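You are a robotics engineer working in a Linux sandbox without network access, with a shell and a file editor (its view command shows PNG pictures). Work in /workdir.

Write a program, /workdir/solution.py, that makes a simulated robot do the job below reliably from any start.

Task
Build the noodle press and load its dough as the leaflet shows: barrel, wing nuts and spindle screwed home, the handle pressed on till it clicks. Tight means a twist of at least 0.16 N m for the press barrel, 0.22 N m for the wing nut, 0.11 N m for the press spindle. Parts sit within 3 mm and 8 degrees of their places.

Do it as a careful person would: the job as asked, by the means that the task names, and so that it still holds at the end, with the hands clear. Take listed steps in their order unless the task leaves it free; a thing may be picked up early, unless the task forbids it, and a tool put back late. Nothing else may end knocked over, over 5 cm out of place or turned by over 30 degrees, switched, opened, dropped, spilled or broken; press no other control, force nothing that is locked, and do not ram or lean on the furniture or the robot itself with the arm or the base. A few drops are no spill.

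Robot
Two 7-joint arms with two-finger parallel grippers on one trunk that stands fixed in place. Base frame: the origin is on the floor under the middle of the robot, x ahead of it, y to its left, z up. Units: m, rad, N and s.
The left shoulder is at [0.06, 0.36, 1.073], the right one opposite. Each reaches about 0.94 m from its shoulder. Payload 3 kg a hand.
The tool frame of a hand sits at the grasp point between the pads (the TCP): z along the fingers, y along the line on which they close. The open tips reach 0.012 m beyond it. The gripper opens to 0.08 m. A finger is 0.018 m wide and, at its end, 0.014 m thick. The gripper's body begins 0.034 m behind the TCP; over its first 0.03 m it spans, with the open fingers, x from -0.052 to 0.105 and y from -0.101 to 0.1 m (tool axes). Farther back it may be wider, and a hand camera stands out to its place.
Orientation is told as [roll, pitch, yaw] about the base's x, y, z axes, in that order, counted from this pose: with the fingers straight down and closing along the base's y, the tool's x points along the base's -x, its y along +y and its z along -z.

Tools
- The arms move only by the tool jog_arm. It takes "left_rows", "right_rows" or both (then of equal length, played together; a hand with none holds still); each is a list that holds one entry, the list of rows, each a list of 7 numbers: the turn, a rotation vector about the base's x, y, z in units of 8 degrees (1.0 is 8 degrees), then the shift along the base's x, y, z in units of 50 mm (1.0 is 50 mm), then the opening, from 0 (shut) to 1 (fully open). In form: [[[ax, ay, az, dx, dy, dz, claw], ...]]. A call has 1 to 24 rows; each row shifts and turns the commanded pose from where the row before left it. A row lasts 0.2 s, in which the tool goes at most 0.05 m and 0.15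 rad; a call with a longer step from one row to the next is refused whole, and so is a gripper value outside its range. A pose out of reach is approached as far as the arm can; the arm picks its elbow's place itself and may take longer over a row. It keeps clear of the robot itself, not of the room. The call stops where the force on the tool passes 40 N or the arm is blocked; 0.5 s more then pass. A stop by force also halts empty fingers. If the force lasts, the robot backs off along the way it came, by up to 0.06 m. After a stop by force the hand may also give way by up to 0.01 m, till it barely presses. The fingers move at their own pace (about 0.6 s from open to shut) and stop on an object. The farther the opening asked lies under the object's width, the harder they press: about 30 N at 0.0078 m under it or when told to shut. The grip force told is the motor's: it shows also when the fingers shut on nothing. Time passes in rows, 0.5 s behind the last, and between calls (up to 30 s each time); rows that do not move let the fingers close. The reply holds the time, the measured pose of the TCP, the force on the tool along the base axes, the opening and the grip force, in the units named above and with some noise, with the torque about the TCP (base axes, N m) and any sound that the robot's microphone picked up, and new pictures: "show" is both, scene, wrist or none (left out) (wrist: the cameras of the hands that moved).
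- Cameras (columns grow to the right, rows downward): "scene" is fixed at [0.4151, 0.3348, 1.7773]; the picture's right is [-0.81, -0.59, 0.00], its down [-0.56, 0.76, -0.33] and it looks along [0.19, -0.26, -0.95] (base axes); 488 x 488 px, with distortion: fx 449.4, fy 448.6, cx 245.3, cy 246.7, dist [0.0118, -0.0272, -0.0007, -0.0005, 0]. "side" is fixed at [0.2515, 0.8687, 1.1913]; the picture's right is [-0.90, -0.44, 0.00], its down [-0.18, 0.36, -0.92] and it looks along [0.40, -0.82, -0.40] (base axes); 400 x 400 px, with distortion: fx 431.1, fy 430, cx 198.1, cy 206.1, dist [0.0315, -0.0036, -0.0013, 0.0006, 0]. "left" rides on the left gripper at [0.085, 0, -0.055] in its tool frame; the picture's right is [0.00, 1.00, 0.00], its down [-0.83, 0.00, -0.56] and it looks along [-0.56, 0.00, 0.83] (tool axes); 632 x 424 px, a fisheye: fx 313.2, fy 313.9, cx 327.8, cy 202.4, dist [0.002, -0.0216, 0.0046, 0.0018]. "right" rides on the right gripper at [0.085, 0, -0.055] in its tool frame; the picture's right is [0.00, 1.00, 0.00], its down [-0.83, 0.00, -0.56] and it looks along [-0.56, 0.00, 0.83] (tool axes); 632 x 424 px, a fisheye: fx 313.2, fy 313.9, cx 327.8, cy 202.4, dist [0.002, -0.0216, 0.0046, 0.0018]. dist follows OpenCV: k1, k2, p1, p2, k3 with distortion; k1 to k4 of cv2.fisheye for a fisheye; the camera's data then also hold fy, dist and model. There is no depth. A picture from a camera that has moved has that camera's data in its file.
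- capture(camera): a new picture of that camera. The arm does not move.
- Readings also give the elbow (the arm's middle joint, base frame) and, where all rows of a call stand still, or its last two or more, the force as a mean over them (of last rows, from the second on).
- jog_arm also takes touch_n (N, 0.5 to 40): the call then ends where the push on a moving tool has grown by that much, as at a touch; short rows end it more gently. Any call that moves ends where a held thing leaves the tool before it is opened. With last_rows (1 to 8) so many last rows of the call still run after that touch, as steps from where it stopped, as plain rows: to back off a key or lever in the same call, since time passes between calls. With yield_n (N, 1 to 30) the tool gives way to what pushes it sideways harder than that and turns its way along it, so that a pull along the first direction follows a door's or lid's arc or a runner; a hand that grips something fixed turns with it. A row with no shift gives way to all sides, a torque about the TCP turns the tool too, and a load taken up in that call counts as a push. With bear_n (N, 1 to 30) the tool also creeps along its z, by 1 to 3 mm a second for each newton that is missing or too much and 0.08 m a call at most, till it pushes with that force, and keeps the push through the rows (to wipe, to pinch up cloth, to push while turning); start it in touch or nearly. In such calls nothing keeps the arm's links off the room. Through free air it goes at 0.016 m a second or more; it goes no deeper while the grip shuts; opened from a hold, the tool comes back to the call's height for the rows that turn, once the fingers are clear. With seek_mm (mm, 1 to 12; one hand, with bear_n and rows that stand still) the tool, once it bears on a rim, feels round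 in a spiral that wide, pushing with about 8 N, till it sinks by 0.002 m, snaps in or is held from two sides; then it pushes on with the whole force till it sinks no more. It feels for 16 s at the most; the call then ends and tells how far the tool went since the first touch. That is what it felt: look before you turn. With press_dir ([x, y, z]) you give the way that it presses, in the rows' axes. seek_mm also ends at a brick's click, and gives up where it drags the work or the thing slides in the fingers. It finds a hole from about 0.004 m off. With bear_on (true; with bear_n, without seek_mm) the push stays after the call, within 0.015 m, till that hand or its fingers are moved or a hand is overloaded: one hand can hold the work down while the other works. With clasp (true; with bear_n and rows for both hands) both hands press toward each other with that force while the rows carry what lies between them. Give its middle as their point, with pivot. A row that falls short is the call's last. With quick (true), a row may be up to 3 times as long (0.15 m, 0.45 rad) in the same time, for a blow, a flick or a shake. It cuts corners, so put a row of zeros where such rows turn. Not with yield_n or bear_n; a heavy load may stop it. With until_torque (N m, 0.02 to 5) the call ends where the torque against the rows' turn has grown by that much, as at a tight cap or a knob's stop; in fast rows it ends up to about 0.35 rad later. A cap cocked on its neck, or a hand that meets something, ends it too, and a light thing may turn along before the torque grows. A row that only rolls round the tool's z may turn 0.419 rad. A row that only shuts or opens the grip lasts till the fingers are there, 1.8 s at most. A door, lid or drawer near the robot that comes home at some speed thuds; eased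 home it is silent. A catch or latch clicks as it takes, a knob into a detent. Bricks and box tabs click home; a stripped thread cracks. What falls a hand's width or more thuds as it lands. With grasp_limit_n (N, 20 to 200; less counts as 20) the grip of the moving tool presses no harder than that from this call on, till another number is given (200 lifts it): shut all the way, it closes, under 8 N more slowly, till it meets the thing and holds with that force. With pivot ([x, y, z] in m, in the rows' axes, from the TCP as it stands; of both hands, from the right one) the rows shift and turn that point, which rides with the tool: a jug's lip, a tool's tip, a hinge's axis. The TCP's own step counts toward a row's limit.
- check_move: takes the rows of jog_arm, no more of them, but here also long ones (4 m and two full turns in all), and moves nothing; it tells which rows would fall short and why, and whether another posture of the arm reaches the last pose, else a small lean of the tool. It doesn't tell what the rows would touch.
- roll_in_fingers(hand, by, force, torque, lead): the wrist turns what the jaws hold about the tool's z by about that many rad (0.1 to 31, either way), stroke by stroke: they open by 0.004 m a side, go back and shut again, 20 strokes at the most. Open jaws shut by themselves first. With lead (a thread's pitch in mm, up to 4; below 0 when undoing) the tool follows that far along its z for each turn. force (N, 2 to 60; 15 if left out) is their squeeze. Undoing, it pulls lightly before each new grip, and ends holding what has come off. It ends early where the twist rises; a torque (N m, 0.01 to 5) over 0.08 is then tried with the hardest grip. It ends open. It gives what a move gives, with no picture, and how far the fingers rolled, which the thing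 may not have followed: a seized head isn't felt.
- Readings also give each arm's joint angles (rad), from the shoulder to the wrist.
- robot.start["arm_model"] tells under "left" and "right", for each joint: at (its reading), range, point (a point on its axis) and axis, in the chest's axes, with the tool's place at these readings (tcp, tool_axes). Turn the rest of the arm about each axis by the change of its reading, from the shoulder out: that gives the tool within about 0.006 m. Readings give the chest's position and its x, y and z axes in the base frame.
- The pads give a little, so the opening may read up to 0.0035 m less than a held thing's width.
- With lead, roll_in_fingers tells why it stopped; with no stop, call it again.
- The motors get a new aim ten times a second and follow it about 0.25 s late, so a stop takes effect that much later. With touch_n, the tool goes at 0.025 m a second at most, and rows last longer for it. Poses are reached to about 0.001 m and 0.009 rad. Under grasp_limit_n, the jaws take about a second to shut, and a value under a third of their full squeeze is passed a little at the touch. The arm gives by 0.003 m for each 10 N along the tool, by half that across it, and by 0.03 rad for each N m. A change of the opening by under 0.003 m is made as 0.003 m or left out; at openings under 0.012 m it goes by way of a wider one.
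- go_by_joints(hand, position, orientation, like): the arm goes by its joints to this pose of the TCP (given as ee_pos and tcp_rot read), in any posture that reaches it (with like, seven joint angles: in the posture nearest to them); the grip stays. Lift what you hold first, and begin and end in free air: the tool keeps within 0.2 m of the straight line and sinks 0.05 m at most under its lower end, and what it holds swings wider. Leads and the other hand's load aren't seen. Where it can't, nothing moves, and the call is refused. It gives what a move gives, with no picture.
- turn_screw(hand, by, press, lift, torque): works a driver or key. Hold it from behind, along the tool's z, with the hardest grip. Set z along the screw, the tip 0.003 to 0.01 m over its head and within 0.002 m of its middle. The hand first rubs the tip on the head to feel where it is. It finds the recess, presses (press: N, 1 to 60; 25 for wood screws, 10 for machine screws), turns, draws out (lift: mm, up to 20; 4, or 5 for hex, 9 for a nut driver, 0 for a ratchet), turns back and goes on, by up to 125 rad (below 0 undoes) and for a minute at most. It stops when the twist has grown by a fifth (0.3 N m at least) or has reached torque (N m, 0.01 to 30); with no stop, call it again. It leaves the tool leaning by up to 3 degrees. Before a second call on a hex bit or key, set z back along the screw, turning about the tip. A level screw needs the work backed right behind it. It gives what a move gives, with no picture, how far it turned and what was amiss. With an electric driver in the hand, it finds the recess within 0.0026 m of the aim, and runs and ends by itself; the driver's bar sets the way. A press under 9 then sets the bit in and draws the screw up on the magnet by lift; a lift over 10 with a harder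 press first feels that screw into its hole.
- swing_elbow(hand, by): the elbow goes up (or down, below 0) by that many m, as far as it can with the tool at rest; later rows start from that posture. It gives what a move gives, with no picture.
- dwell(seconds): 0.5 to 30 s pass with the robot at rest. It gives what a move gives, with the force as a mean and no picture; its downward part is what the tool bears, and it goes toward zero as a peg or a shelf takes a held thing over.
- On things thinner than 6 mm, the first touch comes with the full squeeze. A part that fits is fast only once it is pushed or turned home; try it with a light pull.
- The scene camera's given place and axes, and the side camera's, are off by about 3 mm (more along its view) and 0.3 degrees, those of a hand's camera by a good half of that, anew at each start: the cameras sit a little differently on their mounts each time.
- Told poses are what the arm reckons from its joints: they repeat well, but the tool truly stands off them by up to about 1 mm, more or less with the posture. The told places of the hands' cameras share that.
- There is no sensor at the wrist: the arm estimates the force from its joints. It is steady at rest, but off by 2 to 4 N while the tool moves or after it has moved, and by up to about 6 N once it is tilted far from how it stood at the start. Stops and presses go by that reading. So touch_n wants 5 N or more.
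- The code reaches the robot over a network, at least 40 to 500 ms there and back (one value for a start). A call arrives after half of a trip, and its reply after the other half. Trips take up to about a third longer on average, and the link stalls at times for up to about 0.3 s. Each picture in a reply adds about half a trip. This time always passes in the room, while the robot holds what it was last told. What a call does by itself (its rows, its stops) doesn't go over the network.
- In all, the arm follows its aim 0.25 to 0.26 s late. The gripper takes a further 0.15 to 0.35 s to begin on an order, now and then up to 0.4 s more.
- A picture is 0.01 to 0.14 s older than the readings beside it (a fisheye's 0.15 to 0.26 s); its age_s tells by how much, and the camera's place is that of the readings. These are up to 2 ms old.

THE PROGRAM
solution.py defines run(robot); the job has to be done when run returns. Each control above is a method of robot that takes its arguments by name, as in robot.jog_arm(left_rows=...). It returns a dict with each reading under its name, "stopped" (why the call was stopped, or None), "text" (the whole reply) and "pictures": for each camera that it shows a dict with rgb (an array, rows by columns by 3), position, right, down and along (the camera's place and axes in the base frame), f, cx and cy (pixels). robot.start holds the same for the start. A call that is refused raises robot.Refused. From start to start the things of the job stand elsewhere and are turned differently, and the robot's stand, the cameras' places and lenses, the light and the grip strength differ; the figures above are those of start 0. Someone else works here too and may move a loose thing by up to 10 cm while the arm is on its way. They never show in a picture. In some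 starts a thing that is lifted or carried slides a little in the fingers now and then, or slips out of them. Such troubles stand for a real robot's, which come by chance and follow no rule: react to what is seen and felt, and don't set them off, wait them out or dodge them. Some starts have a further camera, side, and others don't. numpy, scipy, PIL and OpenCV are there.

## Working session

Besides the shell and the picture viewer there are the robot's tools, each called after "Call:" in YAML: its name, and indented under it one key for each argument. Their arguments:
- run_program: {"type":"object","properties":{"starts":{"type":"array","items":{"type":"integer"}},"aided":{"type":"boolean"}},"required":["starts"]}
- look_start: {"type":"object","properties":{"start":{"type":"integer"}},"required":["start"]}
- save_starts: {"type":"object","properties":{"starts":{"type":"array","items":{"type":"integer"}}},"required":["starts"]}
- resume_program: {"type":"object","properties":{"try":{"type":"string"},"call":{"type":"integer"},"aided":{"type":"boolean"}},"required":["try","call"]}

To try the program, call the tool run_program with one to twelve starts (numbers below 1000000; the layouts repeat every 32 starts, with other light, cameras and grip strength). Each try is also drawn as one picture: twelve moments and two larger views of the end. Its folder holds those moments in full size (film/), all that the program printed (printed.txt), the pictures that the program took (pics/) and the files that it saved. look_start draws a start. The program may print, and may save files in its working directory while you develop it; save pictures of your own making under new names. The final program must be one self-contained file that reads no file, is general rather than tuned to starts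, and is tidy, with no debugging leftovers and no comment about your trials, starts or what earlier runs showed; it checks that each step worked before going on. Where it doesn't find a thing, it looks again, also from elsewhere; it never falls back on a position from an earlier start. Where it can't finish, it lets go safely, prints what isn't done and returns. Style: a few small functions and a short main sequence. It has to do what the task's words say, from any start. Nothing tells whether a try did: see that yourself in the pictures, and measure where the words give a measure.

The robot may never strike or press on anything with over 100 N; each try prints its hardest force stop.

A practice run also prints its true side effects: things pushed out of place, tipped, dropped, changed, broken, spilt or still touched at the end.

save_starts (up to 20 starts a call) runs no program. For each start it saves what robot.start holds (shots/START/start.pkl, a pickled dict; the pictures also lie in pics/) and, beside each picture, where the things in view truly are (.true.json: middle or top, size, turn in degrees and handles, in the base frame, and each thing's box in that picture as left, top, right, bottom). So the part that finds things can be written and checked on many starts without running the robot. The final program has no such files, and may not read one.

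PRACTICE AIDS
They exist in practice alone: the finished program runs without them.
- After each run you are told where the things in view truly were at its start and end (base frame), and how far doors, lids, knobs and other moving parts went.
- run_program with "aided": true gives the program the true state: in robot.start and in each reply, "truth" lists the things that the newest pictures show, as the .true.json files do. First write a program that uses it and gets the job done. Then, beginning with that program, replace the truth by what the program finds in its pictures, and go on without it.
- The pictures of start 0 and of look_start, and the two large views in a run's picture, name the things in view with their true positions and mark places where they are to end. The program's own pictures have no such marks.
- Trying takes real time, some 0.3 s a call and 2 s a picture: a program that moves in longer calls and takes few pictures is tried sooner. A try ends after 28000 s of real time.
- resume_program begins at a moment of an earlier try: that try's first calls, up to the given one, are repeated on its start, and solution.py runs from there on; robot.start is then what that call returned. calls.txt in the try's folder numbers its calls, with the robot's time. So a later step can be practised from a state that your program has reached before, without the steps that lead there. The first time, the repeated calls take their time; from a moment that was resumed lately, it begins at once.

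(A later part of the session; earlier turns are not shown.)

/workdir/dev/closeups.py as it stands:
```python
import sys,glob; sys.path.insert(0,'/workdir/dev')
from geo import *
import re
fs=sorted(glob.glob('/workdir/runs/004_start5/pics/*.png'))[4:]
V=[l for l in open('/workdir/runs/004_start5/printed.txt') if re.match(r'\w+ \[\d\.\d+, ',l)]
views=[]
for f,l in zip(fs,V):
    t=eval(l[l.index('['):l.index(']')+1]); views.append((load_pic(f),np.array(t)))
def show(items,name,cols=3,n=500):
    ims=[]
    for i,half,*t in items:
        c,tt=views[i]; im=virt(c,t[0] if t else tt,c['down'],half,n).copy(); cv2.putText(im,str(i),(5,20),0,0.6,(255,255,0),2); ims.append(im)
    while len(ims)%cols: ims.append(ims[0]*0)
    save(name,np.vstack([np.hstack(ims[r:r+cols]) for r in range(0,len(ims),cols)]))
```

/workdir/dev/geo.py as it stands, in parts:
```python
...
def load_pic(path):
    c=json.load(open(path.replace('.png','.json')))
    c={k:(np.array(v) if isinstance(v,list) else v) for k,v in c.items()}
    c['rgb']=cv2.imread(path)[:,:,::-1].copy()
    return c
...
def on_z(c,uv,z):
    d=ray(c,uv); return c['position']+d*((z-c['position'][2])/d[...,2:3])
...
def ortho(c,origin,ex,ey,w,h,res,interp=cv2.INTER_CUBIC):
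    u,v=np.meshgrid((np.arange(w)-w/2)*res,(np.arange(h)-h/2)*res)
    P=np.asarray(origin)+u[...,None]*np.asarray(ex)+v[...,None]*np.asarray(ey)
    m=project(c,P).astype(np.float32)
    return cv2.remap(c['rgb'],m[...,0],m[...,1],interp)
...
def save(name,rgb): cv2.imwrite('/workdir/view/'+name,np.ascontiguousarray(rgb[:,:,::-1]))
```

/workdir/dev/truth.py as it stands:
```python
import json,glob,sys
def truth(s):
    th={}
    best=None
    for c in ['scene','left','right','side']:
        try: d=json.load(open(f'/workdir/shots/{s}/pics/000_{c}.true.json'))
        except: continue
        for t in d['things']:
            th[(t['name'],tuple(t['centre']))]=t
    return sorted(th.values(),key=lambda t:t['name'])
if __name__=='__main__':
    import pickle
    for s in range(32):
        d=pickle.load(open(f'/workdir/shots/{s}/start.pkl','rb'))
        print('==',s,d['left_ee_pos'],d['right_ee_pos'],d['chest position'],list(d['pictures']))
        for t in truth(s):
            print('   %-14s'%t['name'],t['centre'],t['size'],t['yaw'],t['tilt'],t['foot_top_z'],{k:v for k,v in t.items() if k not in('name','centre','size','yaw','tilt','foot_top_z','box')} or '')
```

View /workdir/view/c3.png

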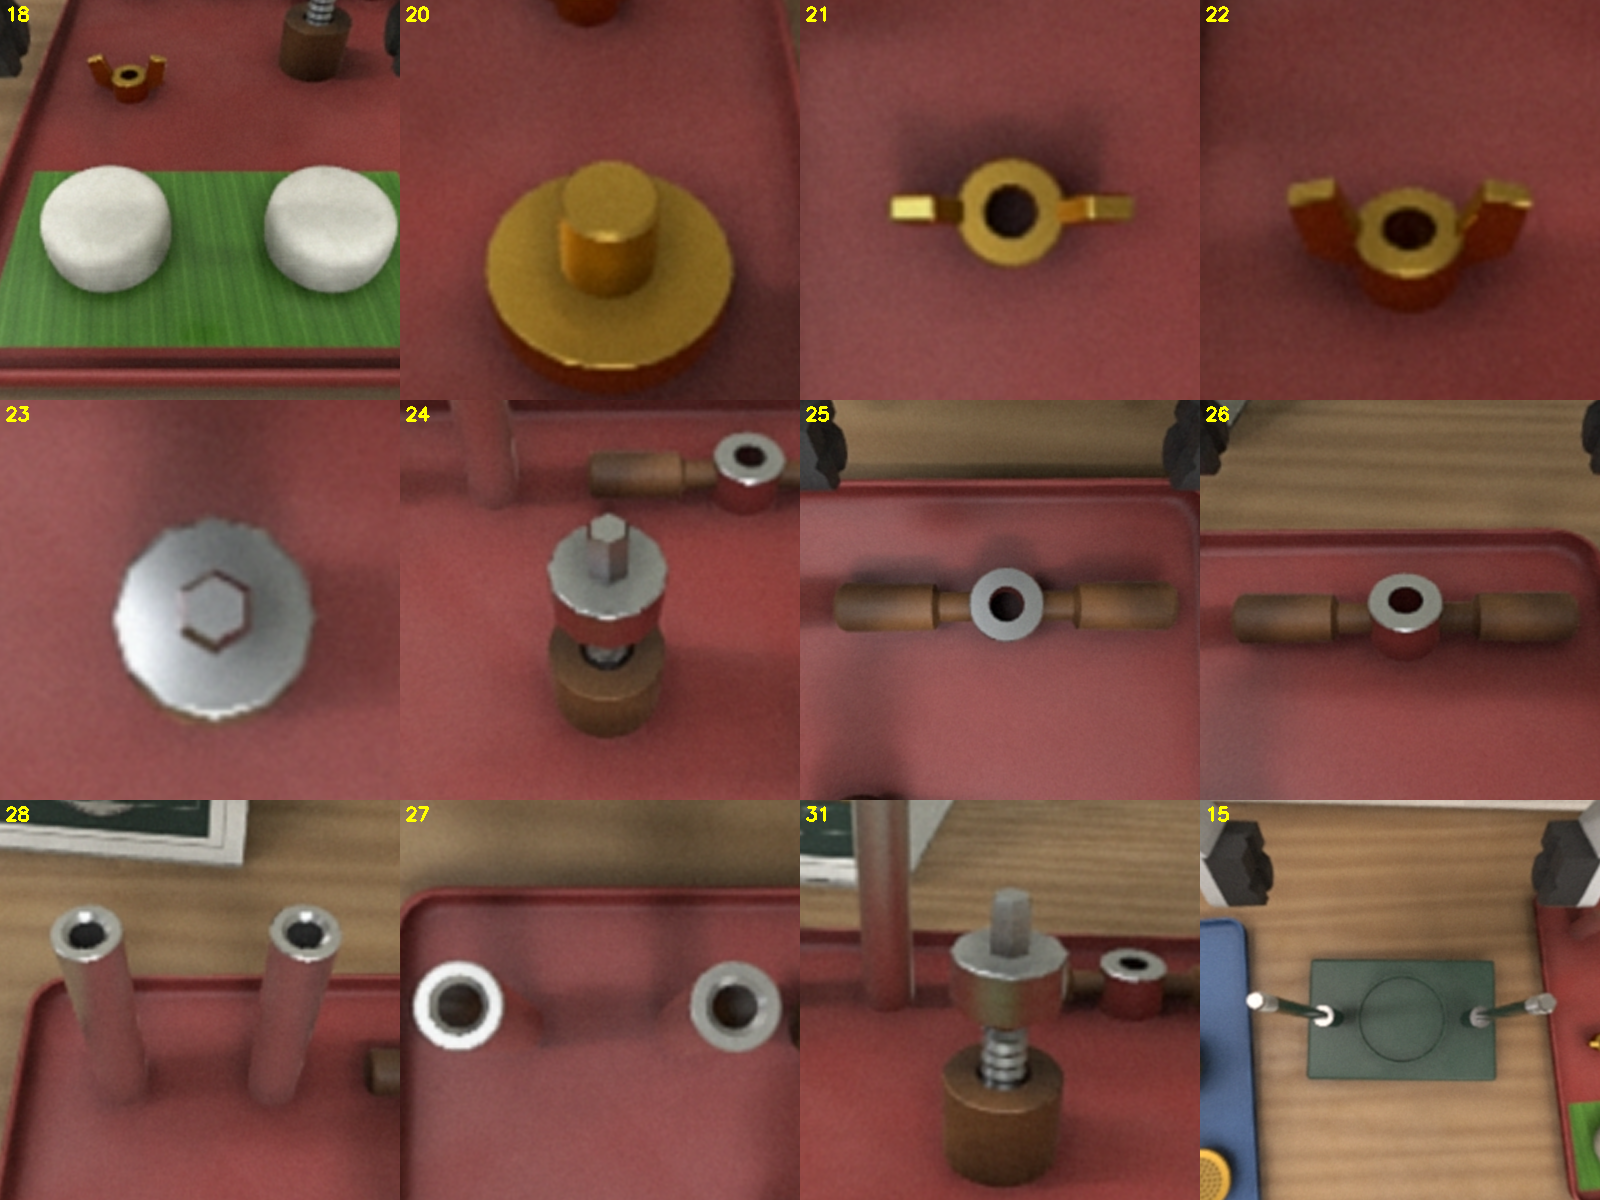

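View /workdir/runs/004_start5/film.png

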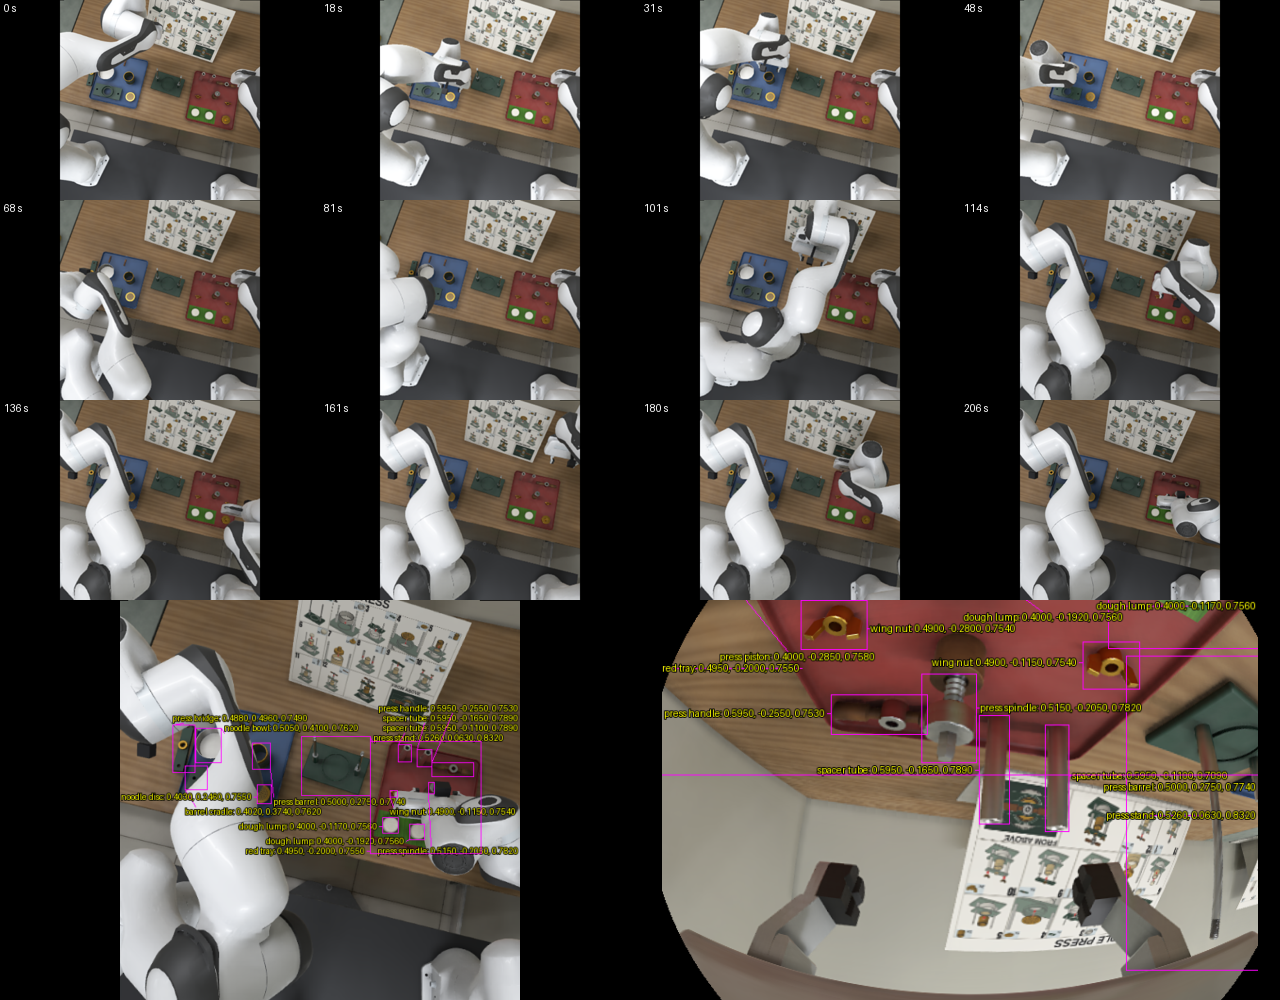

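```bash
cd /workdir
python3 - <<'E'
import sys; sys.path.insert(0,'/workdir/dev')
from geo import *
from truth import truth
c=load_pic('shots/0/pics/000_right.png')
print(on_z(c,[120,133],0.74),on_z(c,[230,388],0.74),on_z(c,[400,112],0.74))
SL=np.array([.06,.36]);SR=np.array([.06,-.36])
for s in range(32):
    T=truth(s); st=[t for t in T if t['name']=='press stand'][0]; c=np.array(st['centre'][:2]); a=np.radians(st['yaw']); u=np.array([np.cos(a),np.sin(a)])*.06
    f=lambda p:'%.3f/%.3f'%(np.linalg.norm(p-SL),np.linalg.norm(p-SR))
    g=lambda n,S:max(np.linalg.norm(np.array(t['centre'][:2])-S) for t in T if t['name']==n)
    print(s,'Lpost',f(c-u),'mid',f(c),'Rpost',f(c+u),'bridge %.3f cradle %.3f bowl %.3f spacer %.3f'%(g('press bridge',SL),g('barrel cradle',SL),g('noodle bowl',SL),g('spacer tube',SR)))
E
python3 -c "import torch" 2>&1 | tail -1; python3 -c "import mujoco" 2>&1 | tail -1; python3 -c "import matplotlib" 2>&1 | tail -1
```

```text
[ 0.48897195 -0.55472748  0.74      ] [ 1.2849083  -0.56652462  0.74      ] [ 0.47657579 -0.18446667  0.74      ]
0 Lpost 0.723/0.840 mid 0.747/0.809 Rpost 0.774/0.781 bridge 0.510 cradle 0.558 bowl 0.671 spacer 0.776
1 Lpost 0.628/0.747 mid 0.673/0.733 Rpost 0.720/0.725 bridge 0.656 cradle 0.451 bowl 0.544 spacer 0.682
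2 Lpost 0.782/0.810 mid 0.816/0.791 Rpost 0.853/0.776 bridge 0.865 cradle 0.590 bowl 0.723 spacer 0.799
3 Lpost 0.707/0.801 mid 0.735/0.772 Rpost 0.766/0.747 bridge 0.546 cradle 0.459 bowl 0.599 spacer 0.714
4 Lpost 0.811/0.828 mid 0.840/0.804 Rpost 0.872/0.784 bridge 0.843 cradle 0.628 bowl 0.702 spacer 0.799
5 Lpost 0.528/0.675 mid 0.553/0.629 Rpost 0.583/0.587 bridge 0.449 cradle 0.342 bowl 0.448 spacer 0.591
6 Lpost 0.667/0.712 mid 0.709/0.694 Rpost 0.754/0.681 bridge 0.636 cradle 0.427 bowl 0.547 spacer 0.652
7 Lpost 0.538/0.685 mid 0.579/0.657 Rpost 0.623/0.633 bridge 0.640 cradle 0.420 bowl 0.474 spacer 0.593
8 Lpost 0.681/0.813 mid 0.698/0.773 Rpost 0.720/0.737 bridge 0.720 cradle 0.530 bowl 0.635 spacer 0.723
9 Lpost 0.761/0.875 mid 0.756/0.824 Rpost 0.755/0.775 bridge 0.835 cradle 0.539 bowl 0.665 spacer 0.776
10 Lpost 0.664/0.779 mid 0.681/0.737 Rpost 0.703/0.698 bridge 0.721 cradle 0.492 bowl 0.617 spacer 0.729
11 Lpost 0.771/0.865 mid 0.779/0.823 Rpost 0.791/0.783 bridge 0.770 cradle 0.552 bowl 0.656 spacer 0.773
12 Lpost 0.619/0.753 mid 0.627/0.703 Rpost 0.641/0.655 bridge 0.695 cradle 0.451 bowl 0.585 spacer 0.682
13 Lpost 0.627/0.760 mid 0.666/0.739 Rpost 0.708/0.722 bridge 0.746 cradle 0.525 bowl 0.614 spacer 0.729
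14 Lpost 0.665/0.799 mid 0.683/0.760 Rpost 0.707/0.724 bridge 0.688 cradle 0.442 bowl 0.572 spacer 0.682
15 Lpost 0.599/0.748 mid 0.618/0.705 Rpost 0.642/0.664 bridge 0.672 cradle 0.452 bowl 0.564 spacer 0.684
16 Lpost 0.655/0.798 mid 0.688/0.772 Rpost 0.725/0.751 bridge 0.736 cradle 0.525 bowl 0.627 spacer 0.729
17 Lpost 0.759/0.871 mid 0.781/0.841 Rpost 0.807/0.814 bridge 0.581 cradle 0.560 bowl 0.664 spacer 0.770
18 Lpost 0.708/0.810 mid 0.748/0.795 Rpost 0.790/0.785 bridge 0.811 cradle 0.544 bowl 0.666 spacer 0.777
19 Lpost 0.676/0.793 mid 0.692/0.752 Rpost 0.714/0.714 bridge 0.698 cradle 0.550 bowl 0.550 spacer 0.682
20 Lpost 0.669/0.800 mid 0.684/0.758 Rpost 0.703/0.718 bridge 0.762 cradle 0.522 bowl 0.627 spacer 0.729
21 Lpost 0.518/0.658 mid 0.557/0.624 Rpost 0.600/0.595 bridge 0.431 cradle 0.353 bowl 0.486 spacer 0.591
22 Lpost 0.644/0.767 mid 0.677/0.739 Rpost 0.713/0.715 bridge 0.720 cradle 0.479 bowl 0.563 spacer 0.687
23 Lpost 0.581/0.732 mid 0.591/0.681 Rpost 0.606/0.632 bridge 0.566 cradle 0.452 bowl 0.480 spacer 0.591
24 Lpost 0.753/0.870 mid 0.764/0.830 Rpost 0.780/0.792 bridge 0.806 cradle 0.502 bowl 0.658 spacer 0.776
25 Lpost 0.739/0.862 mid 0.768/0.838 Rpost 0.800/0.817 bridge 0.790 cradle 0.519 bowl 0.654 spacer 0.776
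26 Lpost 0.658/0.775 mid 0.663/0.725 Rpost 0.673/0.677 bridge 0.723 cradle 0.474 bowl 0.581 spacer 0.682
27 Lpost 0.662/0.773 mid 0.688/0.740 Rpost 0.719/0.710 bridge 0.691 cradle 0.402 bowl 0.573 spacer 0.682
28 Lpost 0.665/0.763 mid 0.689/0.727 Rpost 0.718/0.694 bridge 0.442 cradle 0.504 bowl 0.579 spacer 0.682
29 Lpost 0.600/0.735 mid 0.643/0.716 Rpost 0.688/0.701 bridge 0.678 cradle 0.441 bowl 0.540 spacer 0.682
30 Lpost 0.739/0.785 mid 0.761/0.751 Rpost 0.788/0.720 bridge 0.858 cradle 0.580 bowl 0.679 spacer 0.761
31 Lpost 0.559/0.688 mid 0.595/0.656 Rpost 0.636/0.628 bridge 0.564 cradle 0.352 bowl 0.463 spacer 0.591
ModuleNotFoundError: No module named 'torch'
ModuleNotFoundError: No module named 'matplotlib'
```

```bash
cd /workdir; cat > dev/lab.py <<'E'
import numpy as np, pickle, json
from scipy.spatial.transform import Rotation as Rot
R0=np.diag([-1.,1,-1])
def rot(rpy): return Rot.from_euler('xyz',rpy).as_matrix()@R0
def yawR(deg,pitch=0,roll=0): return rot(np.radians([roll,pitch,deg]))
class Lab:
    def __init__(s,robot): s.robot=robot; s.r=robot.start; s.n=0; s.log=[]
    def call(s,f,**k):
        r=getattr(s.robot,f)(**k); s.n+=1
        if 'left_ee_pos' in r: s.r=r
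        s.log.append((f,k,{a:b for a,b in r.items() if a!='pictures'})); pickle.dump(s.log,open('log.pkl','wb'))
        return r
    def truth(s,name,cam='scene'):
        r=s.call('capture',camera=cam); t=r['truth']; t=t['things'] if isinstance(t,dict) else t
        return [x for x in t if x['name']==name]
KNOWN=('time','left_','right_','chest','left joints','right joints')
def extra(r): return ' | '.join(l for l in r['text'].split('\n') if not l.startswith(KNOWN))
class Arm:
    def __init__(s,lab,name):
        s.lab,s.name=lab,name; s.claw=min(1,s.get('gripper_width')/0.08); s.sync()
    def sync(s): s.cp,s.cR=s.p,s.R
    def get(s,k): return s.lab.r[s.name+'_'+k]
    @property
    def p(s): return np.array(s.get('ee_pos'))
    @property
    def R(s): return rot(s.get('tcp_rot'))
    def say(s,tag=''):
        print('#%d %s t=%.1f %s p=%s r=%s F=%s T=%s w=%.4f g=%.1f q7=%.2f %s'%(s.lab.n,tag,s.lab.r['time'],s.name,s.get('ee_pos'),s.get('tcp_rot'),s.get('force'),s.get('wrist_torque'),s.get('gripper_width'),s.get('grip_force'),s.get('joint angles')[6],extra(s.lab.r)))
    def rows(s,rows,**k):
        return s.lab.call('jog_arm',**{s.name+'_rows':[[[float(x) for x in r] for r in rows]]},**k)
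    def go(s,p=None,R=None,v=0.04,w_=0.13,rest=1,tag=None,**k):
        p=s.cp if p is None else np.asarray(p,float); R=s.cR if R is None else R
        d=p-s.cp; w=Rot.from_matrix(R@s.cR.T).as_rotvec()
        n=int(max(1,np.ceil(np.linalg.norm(d)/v),np.ceil(np.linalg.norm(w)/w_)))
        rows=[[*(w/n/np.radians(8)),*(d/n/0.05),s.claw]]*n+[[0]*6+[s.claw]]*rest
        s.cp,s.cR=p,R
        for i in range(0,len(rows),24):
            r=s.rows(rows[i:i+24],**k)
            if r['stopped']: s.sync(); break
        if tag or r['stopped'] or np.linalg.norm(s.p-p)>0.003 or extra(r): s.say(tag or 'go %s'%np.round(p,4))
        return r
    def by(s,d,**k): return s.go(s.cp+np.asarray(d),**k)
    def grip(s,w,tag='grip',**k):
        s.claw=w/0.08; s.rows([[0]*6+[s.claw]]*3,**k)
        if tag: s.say(tag)
    def shot(s,cam=None): return s.lab.call('capture',camera=cam or s.name)['pictures'][cam or s.name]
    def view(s,t,el,az,d,**k):
        R=rot([0,np.radians(el-56),np.radians(az)]); along=R@np.array([-0.56,0,0.83])
        s.go(np.array(t)-along*d-R@np.array([0.085,0,-0.055]),R,rest=3,**k)
E
cat > solution.py <<'E'
import sys; sys.path.insert(0,'/workdir/dev')
from lab import *
def run(robot):
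    lab=Lab(robot); L=Arm(lab,'left'); R=Arm(lab,'right')
    R.go([0.6,-0.12,1.05],yawR(0),tag='a')
    L.go([0.6,0.25,1.15],yawR(-45))
    L.view([0.6,-0.12,1.12],10,-90,0.3,tag='v')
    for y in (0,45,90,-45,-90):
        R.go(R=yawR(y),rest=3,tag='yaw%d'%y); L.shot()
    R.go(R=yawR(0)); R.grip(0.02); R.go(R=yawR(90),rest=3); L.shot()
    R.go(R=yawR(0)); R.grip(0.08)
    R.go([0.5,-0.28,1.05])
    L.go([0.6,0.25,1.15],yawR(-45),tag='back')
    L.go([0.526+0.06*np.sin(np.radians(5)),0.123,1.0],yawR(-5),tag='over')
    # drag the stand by its left post
    L.go(R=yawR(-95),tag='turned')
    L.grip(0.03)
    L.by([0,0,-0.095],tag='down'); L.grip(0.0)
    L.by([0,0,0.003],v=0.001,rest=3,tag='up3')
    L.by([0,0,0.01],v=0.003,rest=3,tag='up13')
    L.by([0,0,-0.013],v=0.003,rest=3,tag='dn')
    L.by([-0.06,0,0],v=0.005,rest=0,tag='drag')
    L.by([-0.06,0,0],v=0.005,rest=3,tag='drag')
    L.grip(0.03); L.by([0,0,0.1])
E
```

```text
(no output)
```

Call:
run_program:
  starts: [5]

```text
start 5: the program ran to its end; ended at 70 s after 33 calls; force stops 0; side effects: none; picture: runs/005_start5/film.png
truly, at the start (base frame, m): press stand middle [0.526, 0.063, 0.832], turned -95.0 degrees; noodle bowl middle [0.505, 0.41, 0.762], turned -90.0 degrees; barrel cradle middle [0.402, 0.374, 0.762], turned -90.0 degrees; noodle disc middle [0.403, 0.246, 0.755], turned -90.0 degrees; press piston middle [0.4, -0.285, 0.758], turned -90.0 degrees; press bridge middle [0.488, 0.496, 0.749], turned -176.0 degrees; dough lump middle [0.4, -0.117, 0.756], turned -90.0 degrees; spacer tube middle [0.595, -0.11, 0.789], turned -90.0 degrees; dough lump middle [0.4, -0.192, 0.756], turned -90.0 degrees; spacer tube middle [0.595, -0.165, 0.789], turned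 -90.0 degrees; press barrel middle [0.5, 0.275, 0.774], turned -90.0 degrees; wing nut middle [0.49, -0.115, 0.754], turned -90.0 degrees; wing nut middle [0.49, -0.28, 0.754], turned -90.0 degrees; press spindle middle [0.515, -0.205, 0.782], turned -90.0 degrees; press handle middle [0.595, -0.255, 0.753], turned -90.0 degrees; red tray middle [0.495, -0.2, 0.755], turned -90.0 degrees
truly, at the end (base frame, m): press stand middle [0.451, 0.086, 0.832], turned -50.0 degrees; noodle bowl middle [0.505, 0.41, 0.762], turned -90.0 degrees; barrel cradle middle [0.402, 0.374, 0.762], turned -90.0 degrees; noodle disc middle [0.403, 0.246, 0.755], turned -90.0 degrees; press piston middle [0.4, -0.285, 0.758], turned -90.0 degrees; press bridge middle [0.488, 0.496, 0.749], turned -176.0 degrees; dough lump middle [0.4, -0.117, 0.756], turned -90.0 degrees; spacer tube middle [0.595, -0.11, 0.789], turned -90.0 degrees; dough lump middle [0.4, -0.192, 0.756], turned -90.0 degrees; spacer tube middle [0.595, -0.165, 0.789], turned -90.0 degrees; press barrel middle [0.5, 0.275, 0.774], turned -90.0 degrees; wing nut middle [0.49, -0.115, 0.754], turned -90.0 degrees; wing nut middle [0.49, -0.28, 0.754], turned -90.0 degrees; press spindle middle [0.515, -0.205, 0.782], turned -90.0 degrees; press handle middle [0.595, -0.255, 0.753], turned -90.0 degrees; red tray middle [0.495, -0.2, 0.755], turned -90.0 degrees
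1, -0.1202, 1.0506] r=[0.0, 0.0, 0.782] F=[-0.2, 0.0, -0.9] T=[0.09, -0.02, 0.06] w=0.0800 g=0.0 q7=-0.33 
#8 yaw90 t=14.4 right p=[0.6002, -0.1203, 1.0506] r=[0.0, 0.001, 1.569] F=[1.0, -0.9, -0.5] T=[0.23, 0.3, 0.1] w=0.0800 g=0.2 q7=-1.11 
#10 yaw-45 t=19.6 right p=[0.6, -0.1205, 1.0506] r=[0.001, -0.003, -0.791] F=[1.5, -0.2, -1.7] T=[0.1, 0.16, 0.02] w=0.0800 g=0.1 q7=1.23 
#12 yaw-90 t=22.5 right p=[0.5999, -0.1205, 1.0505] r=[0.002, 0.003, -1.572] F=[0.3, -0.3, -0.6] T=[0.24, 0.14, -0.11] w=0.0800 g=0.1 q7=2.00 
#15 grip t=28.2 right p=[0.5999, -0.1207, 1.0505] r=[-0.001, -0.002, -0.005] F=[-0.1, -0.6, -0.5] T=[0.25, -0.04, 0.08] w=0.0200 g=0.1 q7=0.45 
#19 grip t=37.9 right p=[0.5996, -0.1204, 1.0504] r=[0.0, -0.004, -0.002] F=[-1.2, -0.8, -0.6] T=[0.12, -0.04, -0.02] w=0.0798 g=0.0 q7=0.45 
#21 back t=42.4 left p=[0.6005, 0.2503, 1.1503] r=[-0.002, 0.002, -0.786] F=[-0.4, 1.0, 2.2] T=[-0.1, -0.16, 0.06] w=0.0800 g=0.1 q7=-0.59 
#22 over t=44.4 left p=[0.5311, 0.1224, 1.0002] r=[0.002, 0.005, -0.089] F=[-1.2, 0.5, 1.2] T=[0.03, -0.22, -0.01] w=0.0800 g=0.0 q7=0.38 
#23 turned t=47.9 left p=[0.5315, 0.1228, 1.0006] r=[-0.002, -0.002, -1.658] F=[-1.1, 0.2, 1.3] T=[0.03, -0.31, -0.02] w=0.0800 g=0.0 q7=-1.19 
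#24 grip t=49.5 left p=[0.5315, 0.1227, 1.0006] r=[-0.002, -0.002, -1.658] F=[-1.1, 0.1, 1.2] T=[0.03, -0.3, -0.03] w=0.0295 g=0.1 q7=-1.19 
#25 down t=51.0 left p=[0.5314, 0.1223, 0.9048] r=[-0.002, -0.002, -1.658] F=[-0.6, 1.6, 2.3] T=[-0.11, -0.12, 0.01] w=0.0295 g=0.0 q7=-1.14 
#26 grip t=52.9 left p=[0.5313, 0.1224, 0.9049] r=[0.0, -0.002, -1.658] F=[0.4, 0.7, 2.1] T=[-0.02, 0.18, 0.0] w=0.0077 g=30.3 q7=-1.14 
#27 up3 t=54.9 left p=[0.5311, 0.1227, 0.9059] r=[0.0, -0.002, -1.658] F=[-0.3, 0.9, -4.3] T=[-0.03, 0.05, -0.05] w=0.0077 g=29.9 q7=-1.14 
#28 up13 t=56.9 left p=[0.5313, 0.1229, 0.9156] r=[0.0, -0.003, -1.658] F=[-2.1, 1.8, -9.8] T=[-0.25, -0.27, -0.11] w=0.0077 g=29.9 q7=-1.15 
#29 dn t=59.1 left p=[0.5357, 0.1277, 0.9112] r=[0.002, -0.003, -1.649] F=[2.2, 11.5, 10.7] T=[0.14, -0.15, 0.13] w=0.0077 g=30.2 q7=-1.15 
#30 drag t=62.2 left p=[0.4731, 0.126, 0.9073] r=[-0.003, -0.002, -1.651] F=[-0.3, 11.2, 4.5] T=[0.04, 0.07, 0.01] w=0.0080 g=29.5 q7=-1.12 
#31 drag t=65.8 left p=[0.4116, 0.1223, 0.9021] r=[-0.002, -0.005, -1.658] F=[-0.2, 2.1, -7.2] T=[-0.37, -0.13, -0.05] w=0.0075 g=29.9 q7=-1.10 
#32 grip t=68.3 left p=[0.4115, 0.1224, 0.9021] r=[0.0, -0.003, -1.656] F=[-0.7, 2.6, 1.9] T=[-0.26, -0.13, 0.0] w=0.0295 g=0.0 q7=-1.09
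```

```bash
cd /workdir; head -4 runs/005_start5/printed.txt
python3 - <<'E'
import sys,glob; sys.path.insert(0,'/workdir/dev')
from geo import *
fs=sorted(glob.glob('runs/005_start5/pics/*.png'))[4:]
ims=[]
for f in fs:
    c=load_pic(f); res=0.0006
    im=ortho(c,[0.6,-0.12,1.05+0.11],[1,0,0],[0,0,-1],500,500,res).copy()
    for k in range(-12,13,2):
        x=int(250+k*0.01/res); cv2.line(im,(x,490),(x,500),(255,255,0),1); cv2.putText(im,str(k),(x-8,485),0,0.35,(255,255,0),1)
    for k in range(-2,25,2):
        y=int(250-(k*0.01-0.11)/res); cv2.line(im,(0,y),(10,y),(255,255,0),1); cv2.putText(im,str(k),(12,y+4),0,0.35,(255,255,0),1)
    ims.append(im)
save('t.png',np.vstack([np.hstack(ims[:3]),np.hstack(ims[3:6])]))
E
```

```text
#1 a t=2.0 right p=[0.6003, -0.1203, 1.0506] r=[-0.002, -0.002, 0.0] F=[0.1, 0.3, 0.4] T=[0.08, -0.12, 0.14] w=0.0800 g=0.1 q7=0.44 
#3 v t=7.3 left p=[0.6003, 0.0774, 1.1956] r=[0.0, -0.804, -1.571] F=[-4.5, 2.5, -0.6] T=[-0.43, -0.4, 0.12] w=0.0800 g=0.1 q7=-1.62 
#4 yaw0 t=8.7 right p=[0.6002, -0.1206, 1.0506] r=[0.0, -0.002, 0.0] F=[-0.3, 0.1, -0.5] T=[0.05, -0.08, 0.18] w=0.0800 g=0.0 q7=0.44 
#6 yaw45 t=11.6 right p=[0.6001, -0.1202, 1.0506] r=[0.0, 0.0, 0.782] F=[-0.2, 0.0, -0.9] T=[0.09, -0.02, 0.06] w=0.0800 g=0.0 q7=-0.33 
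```

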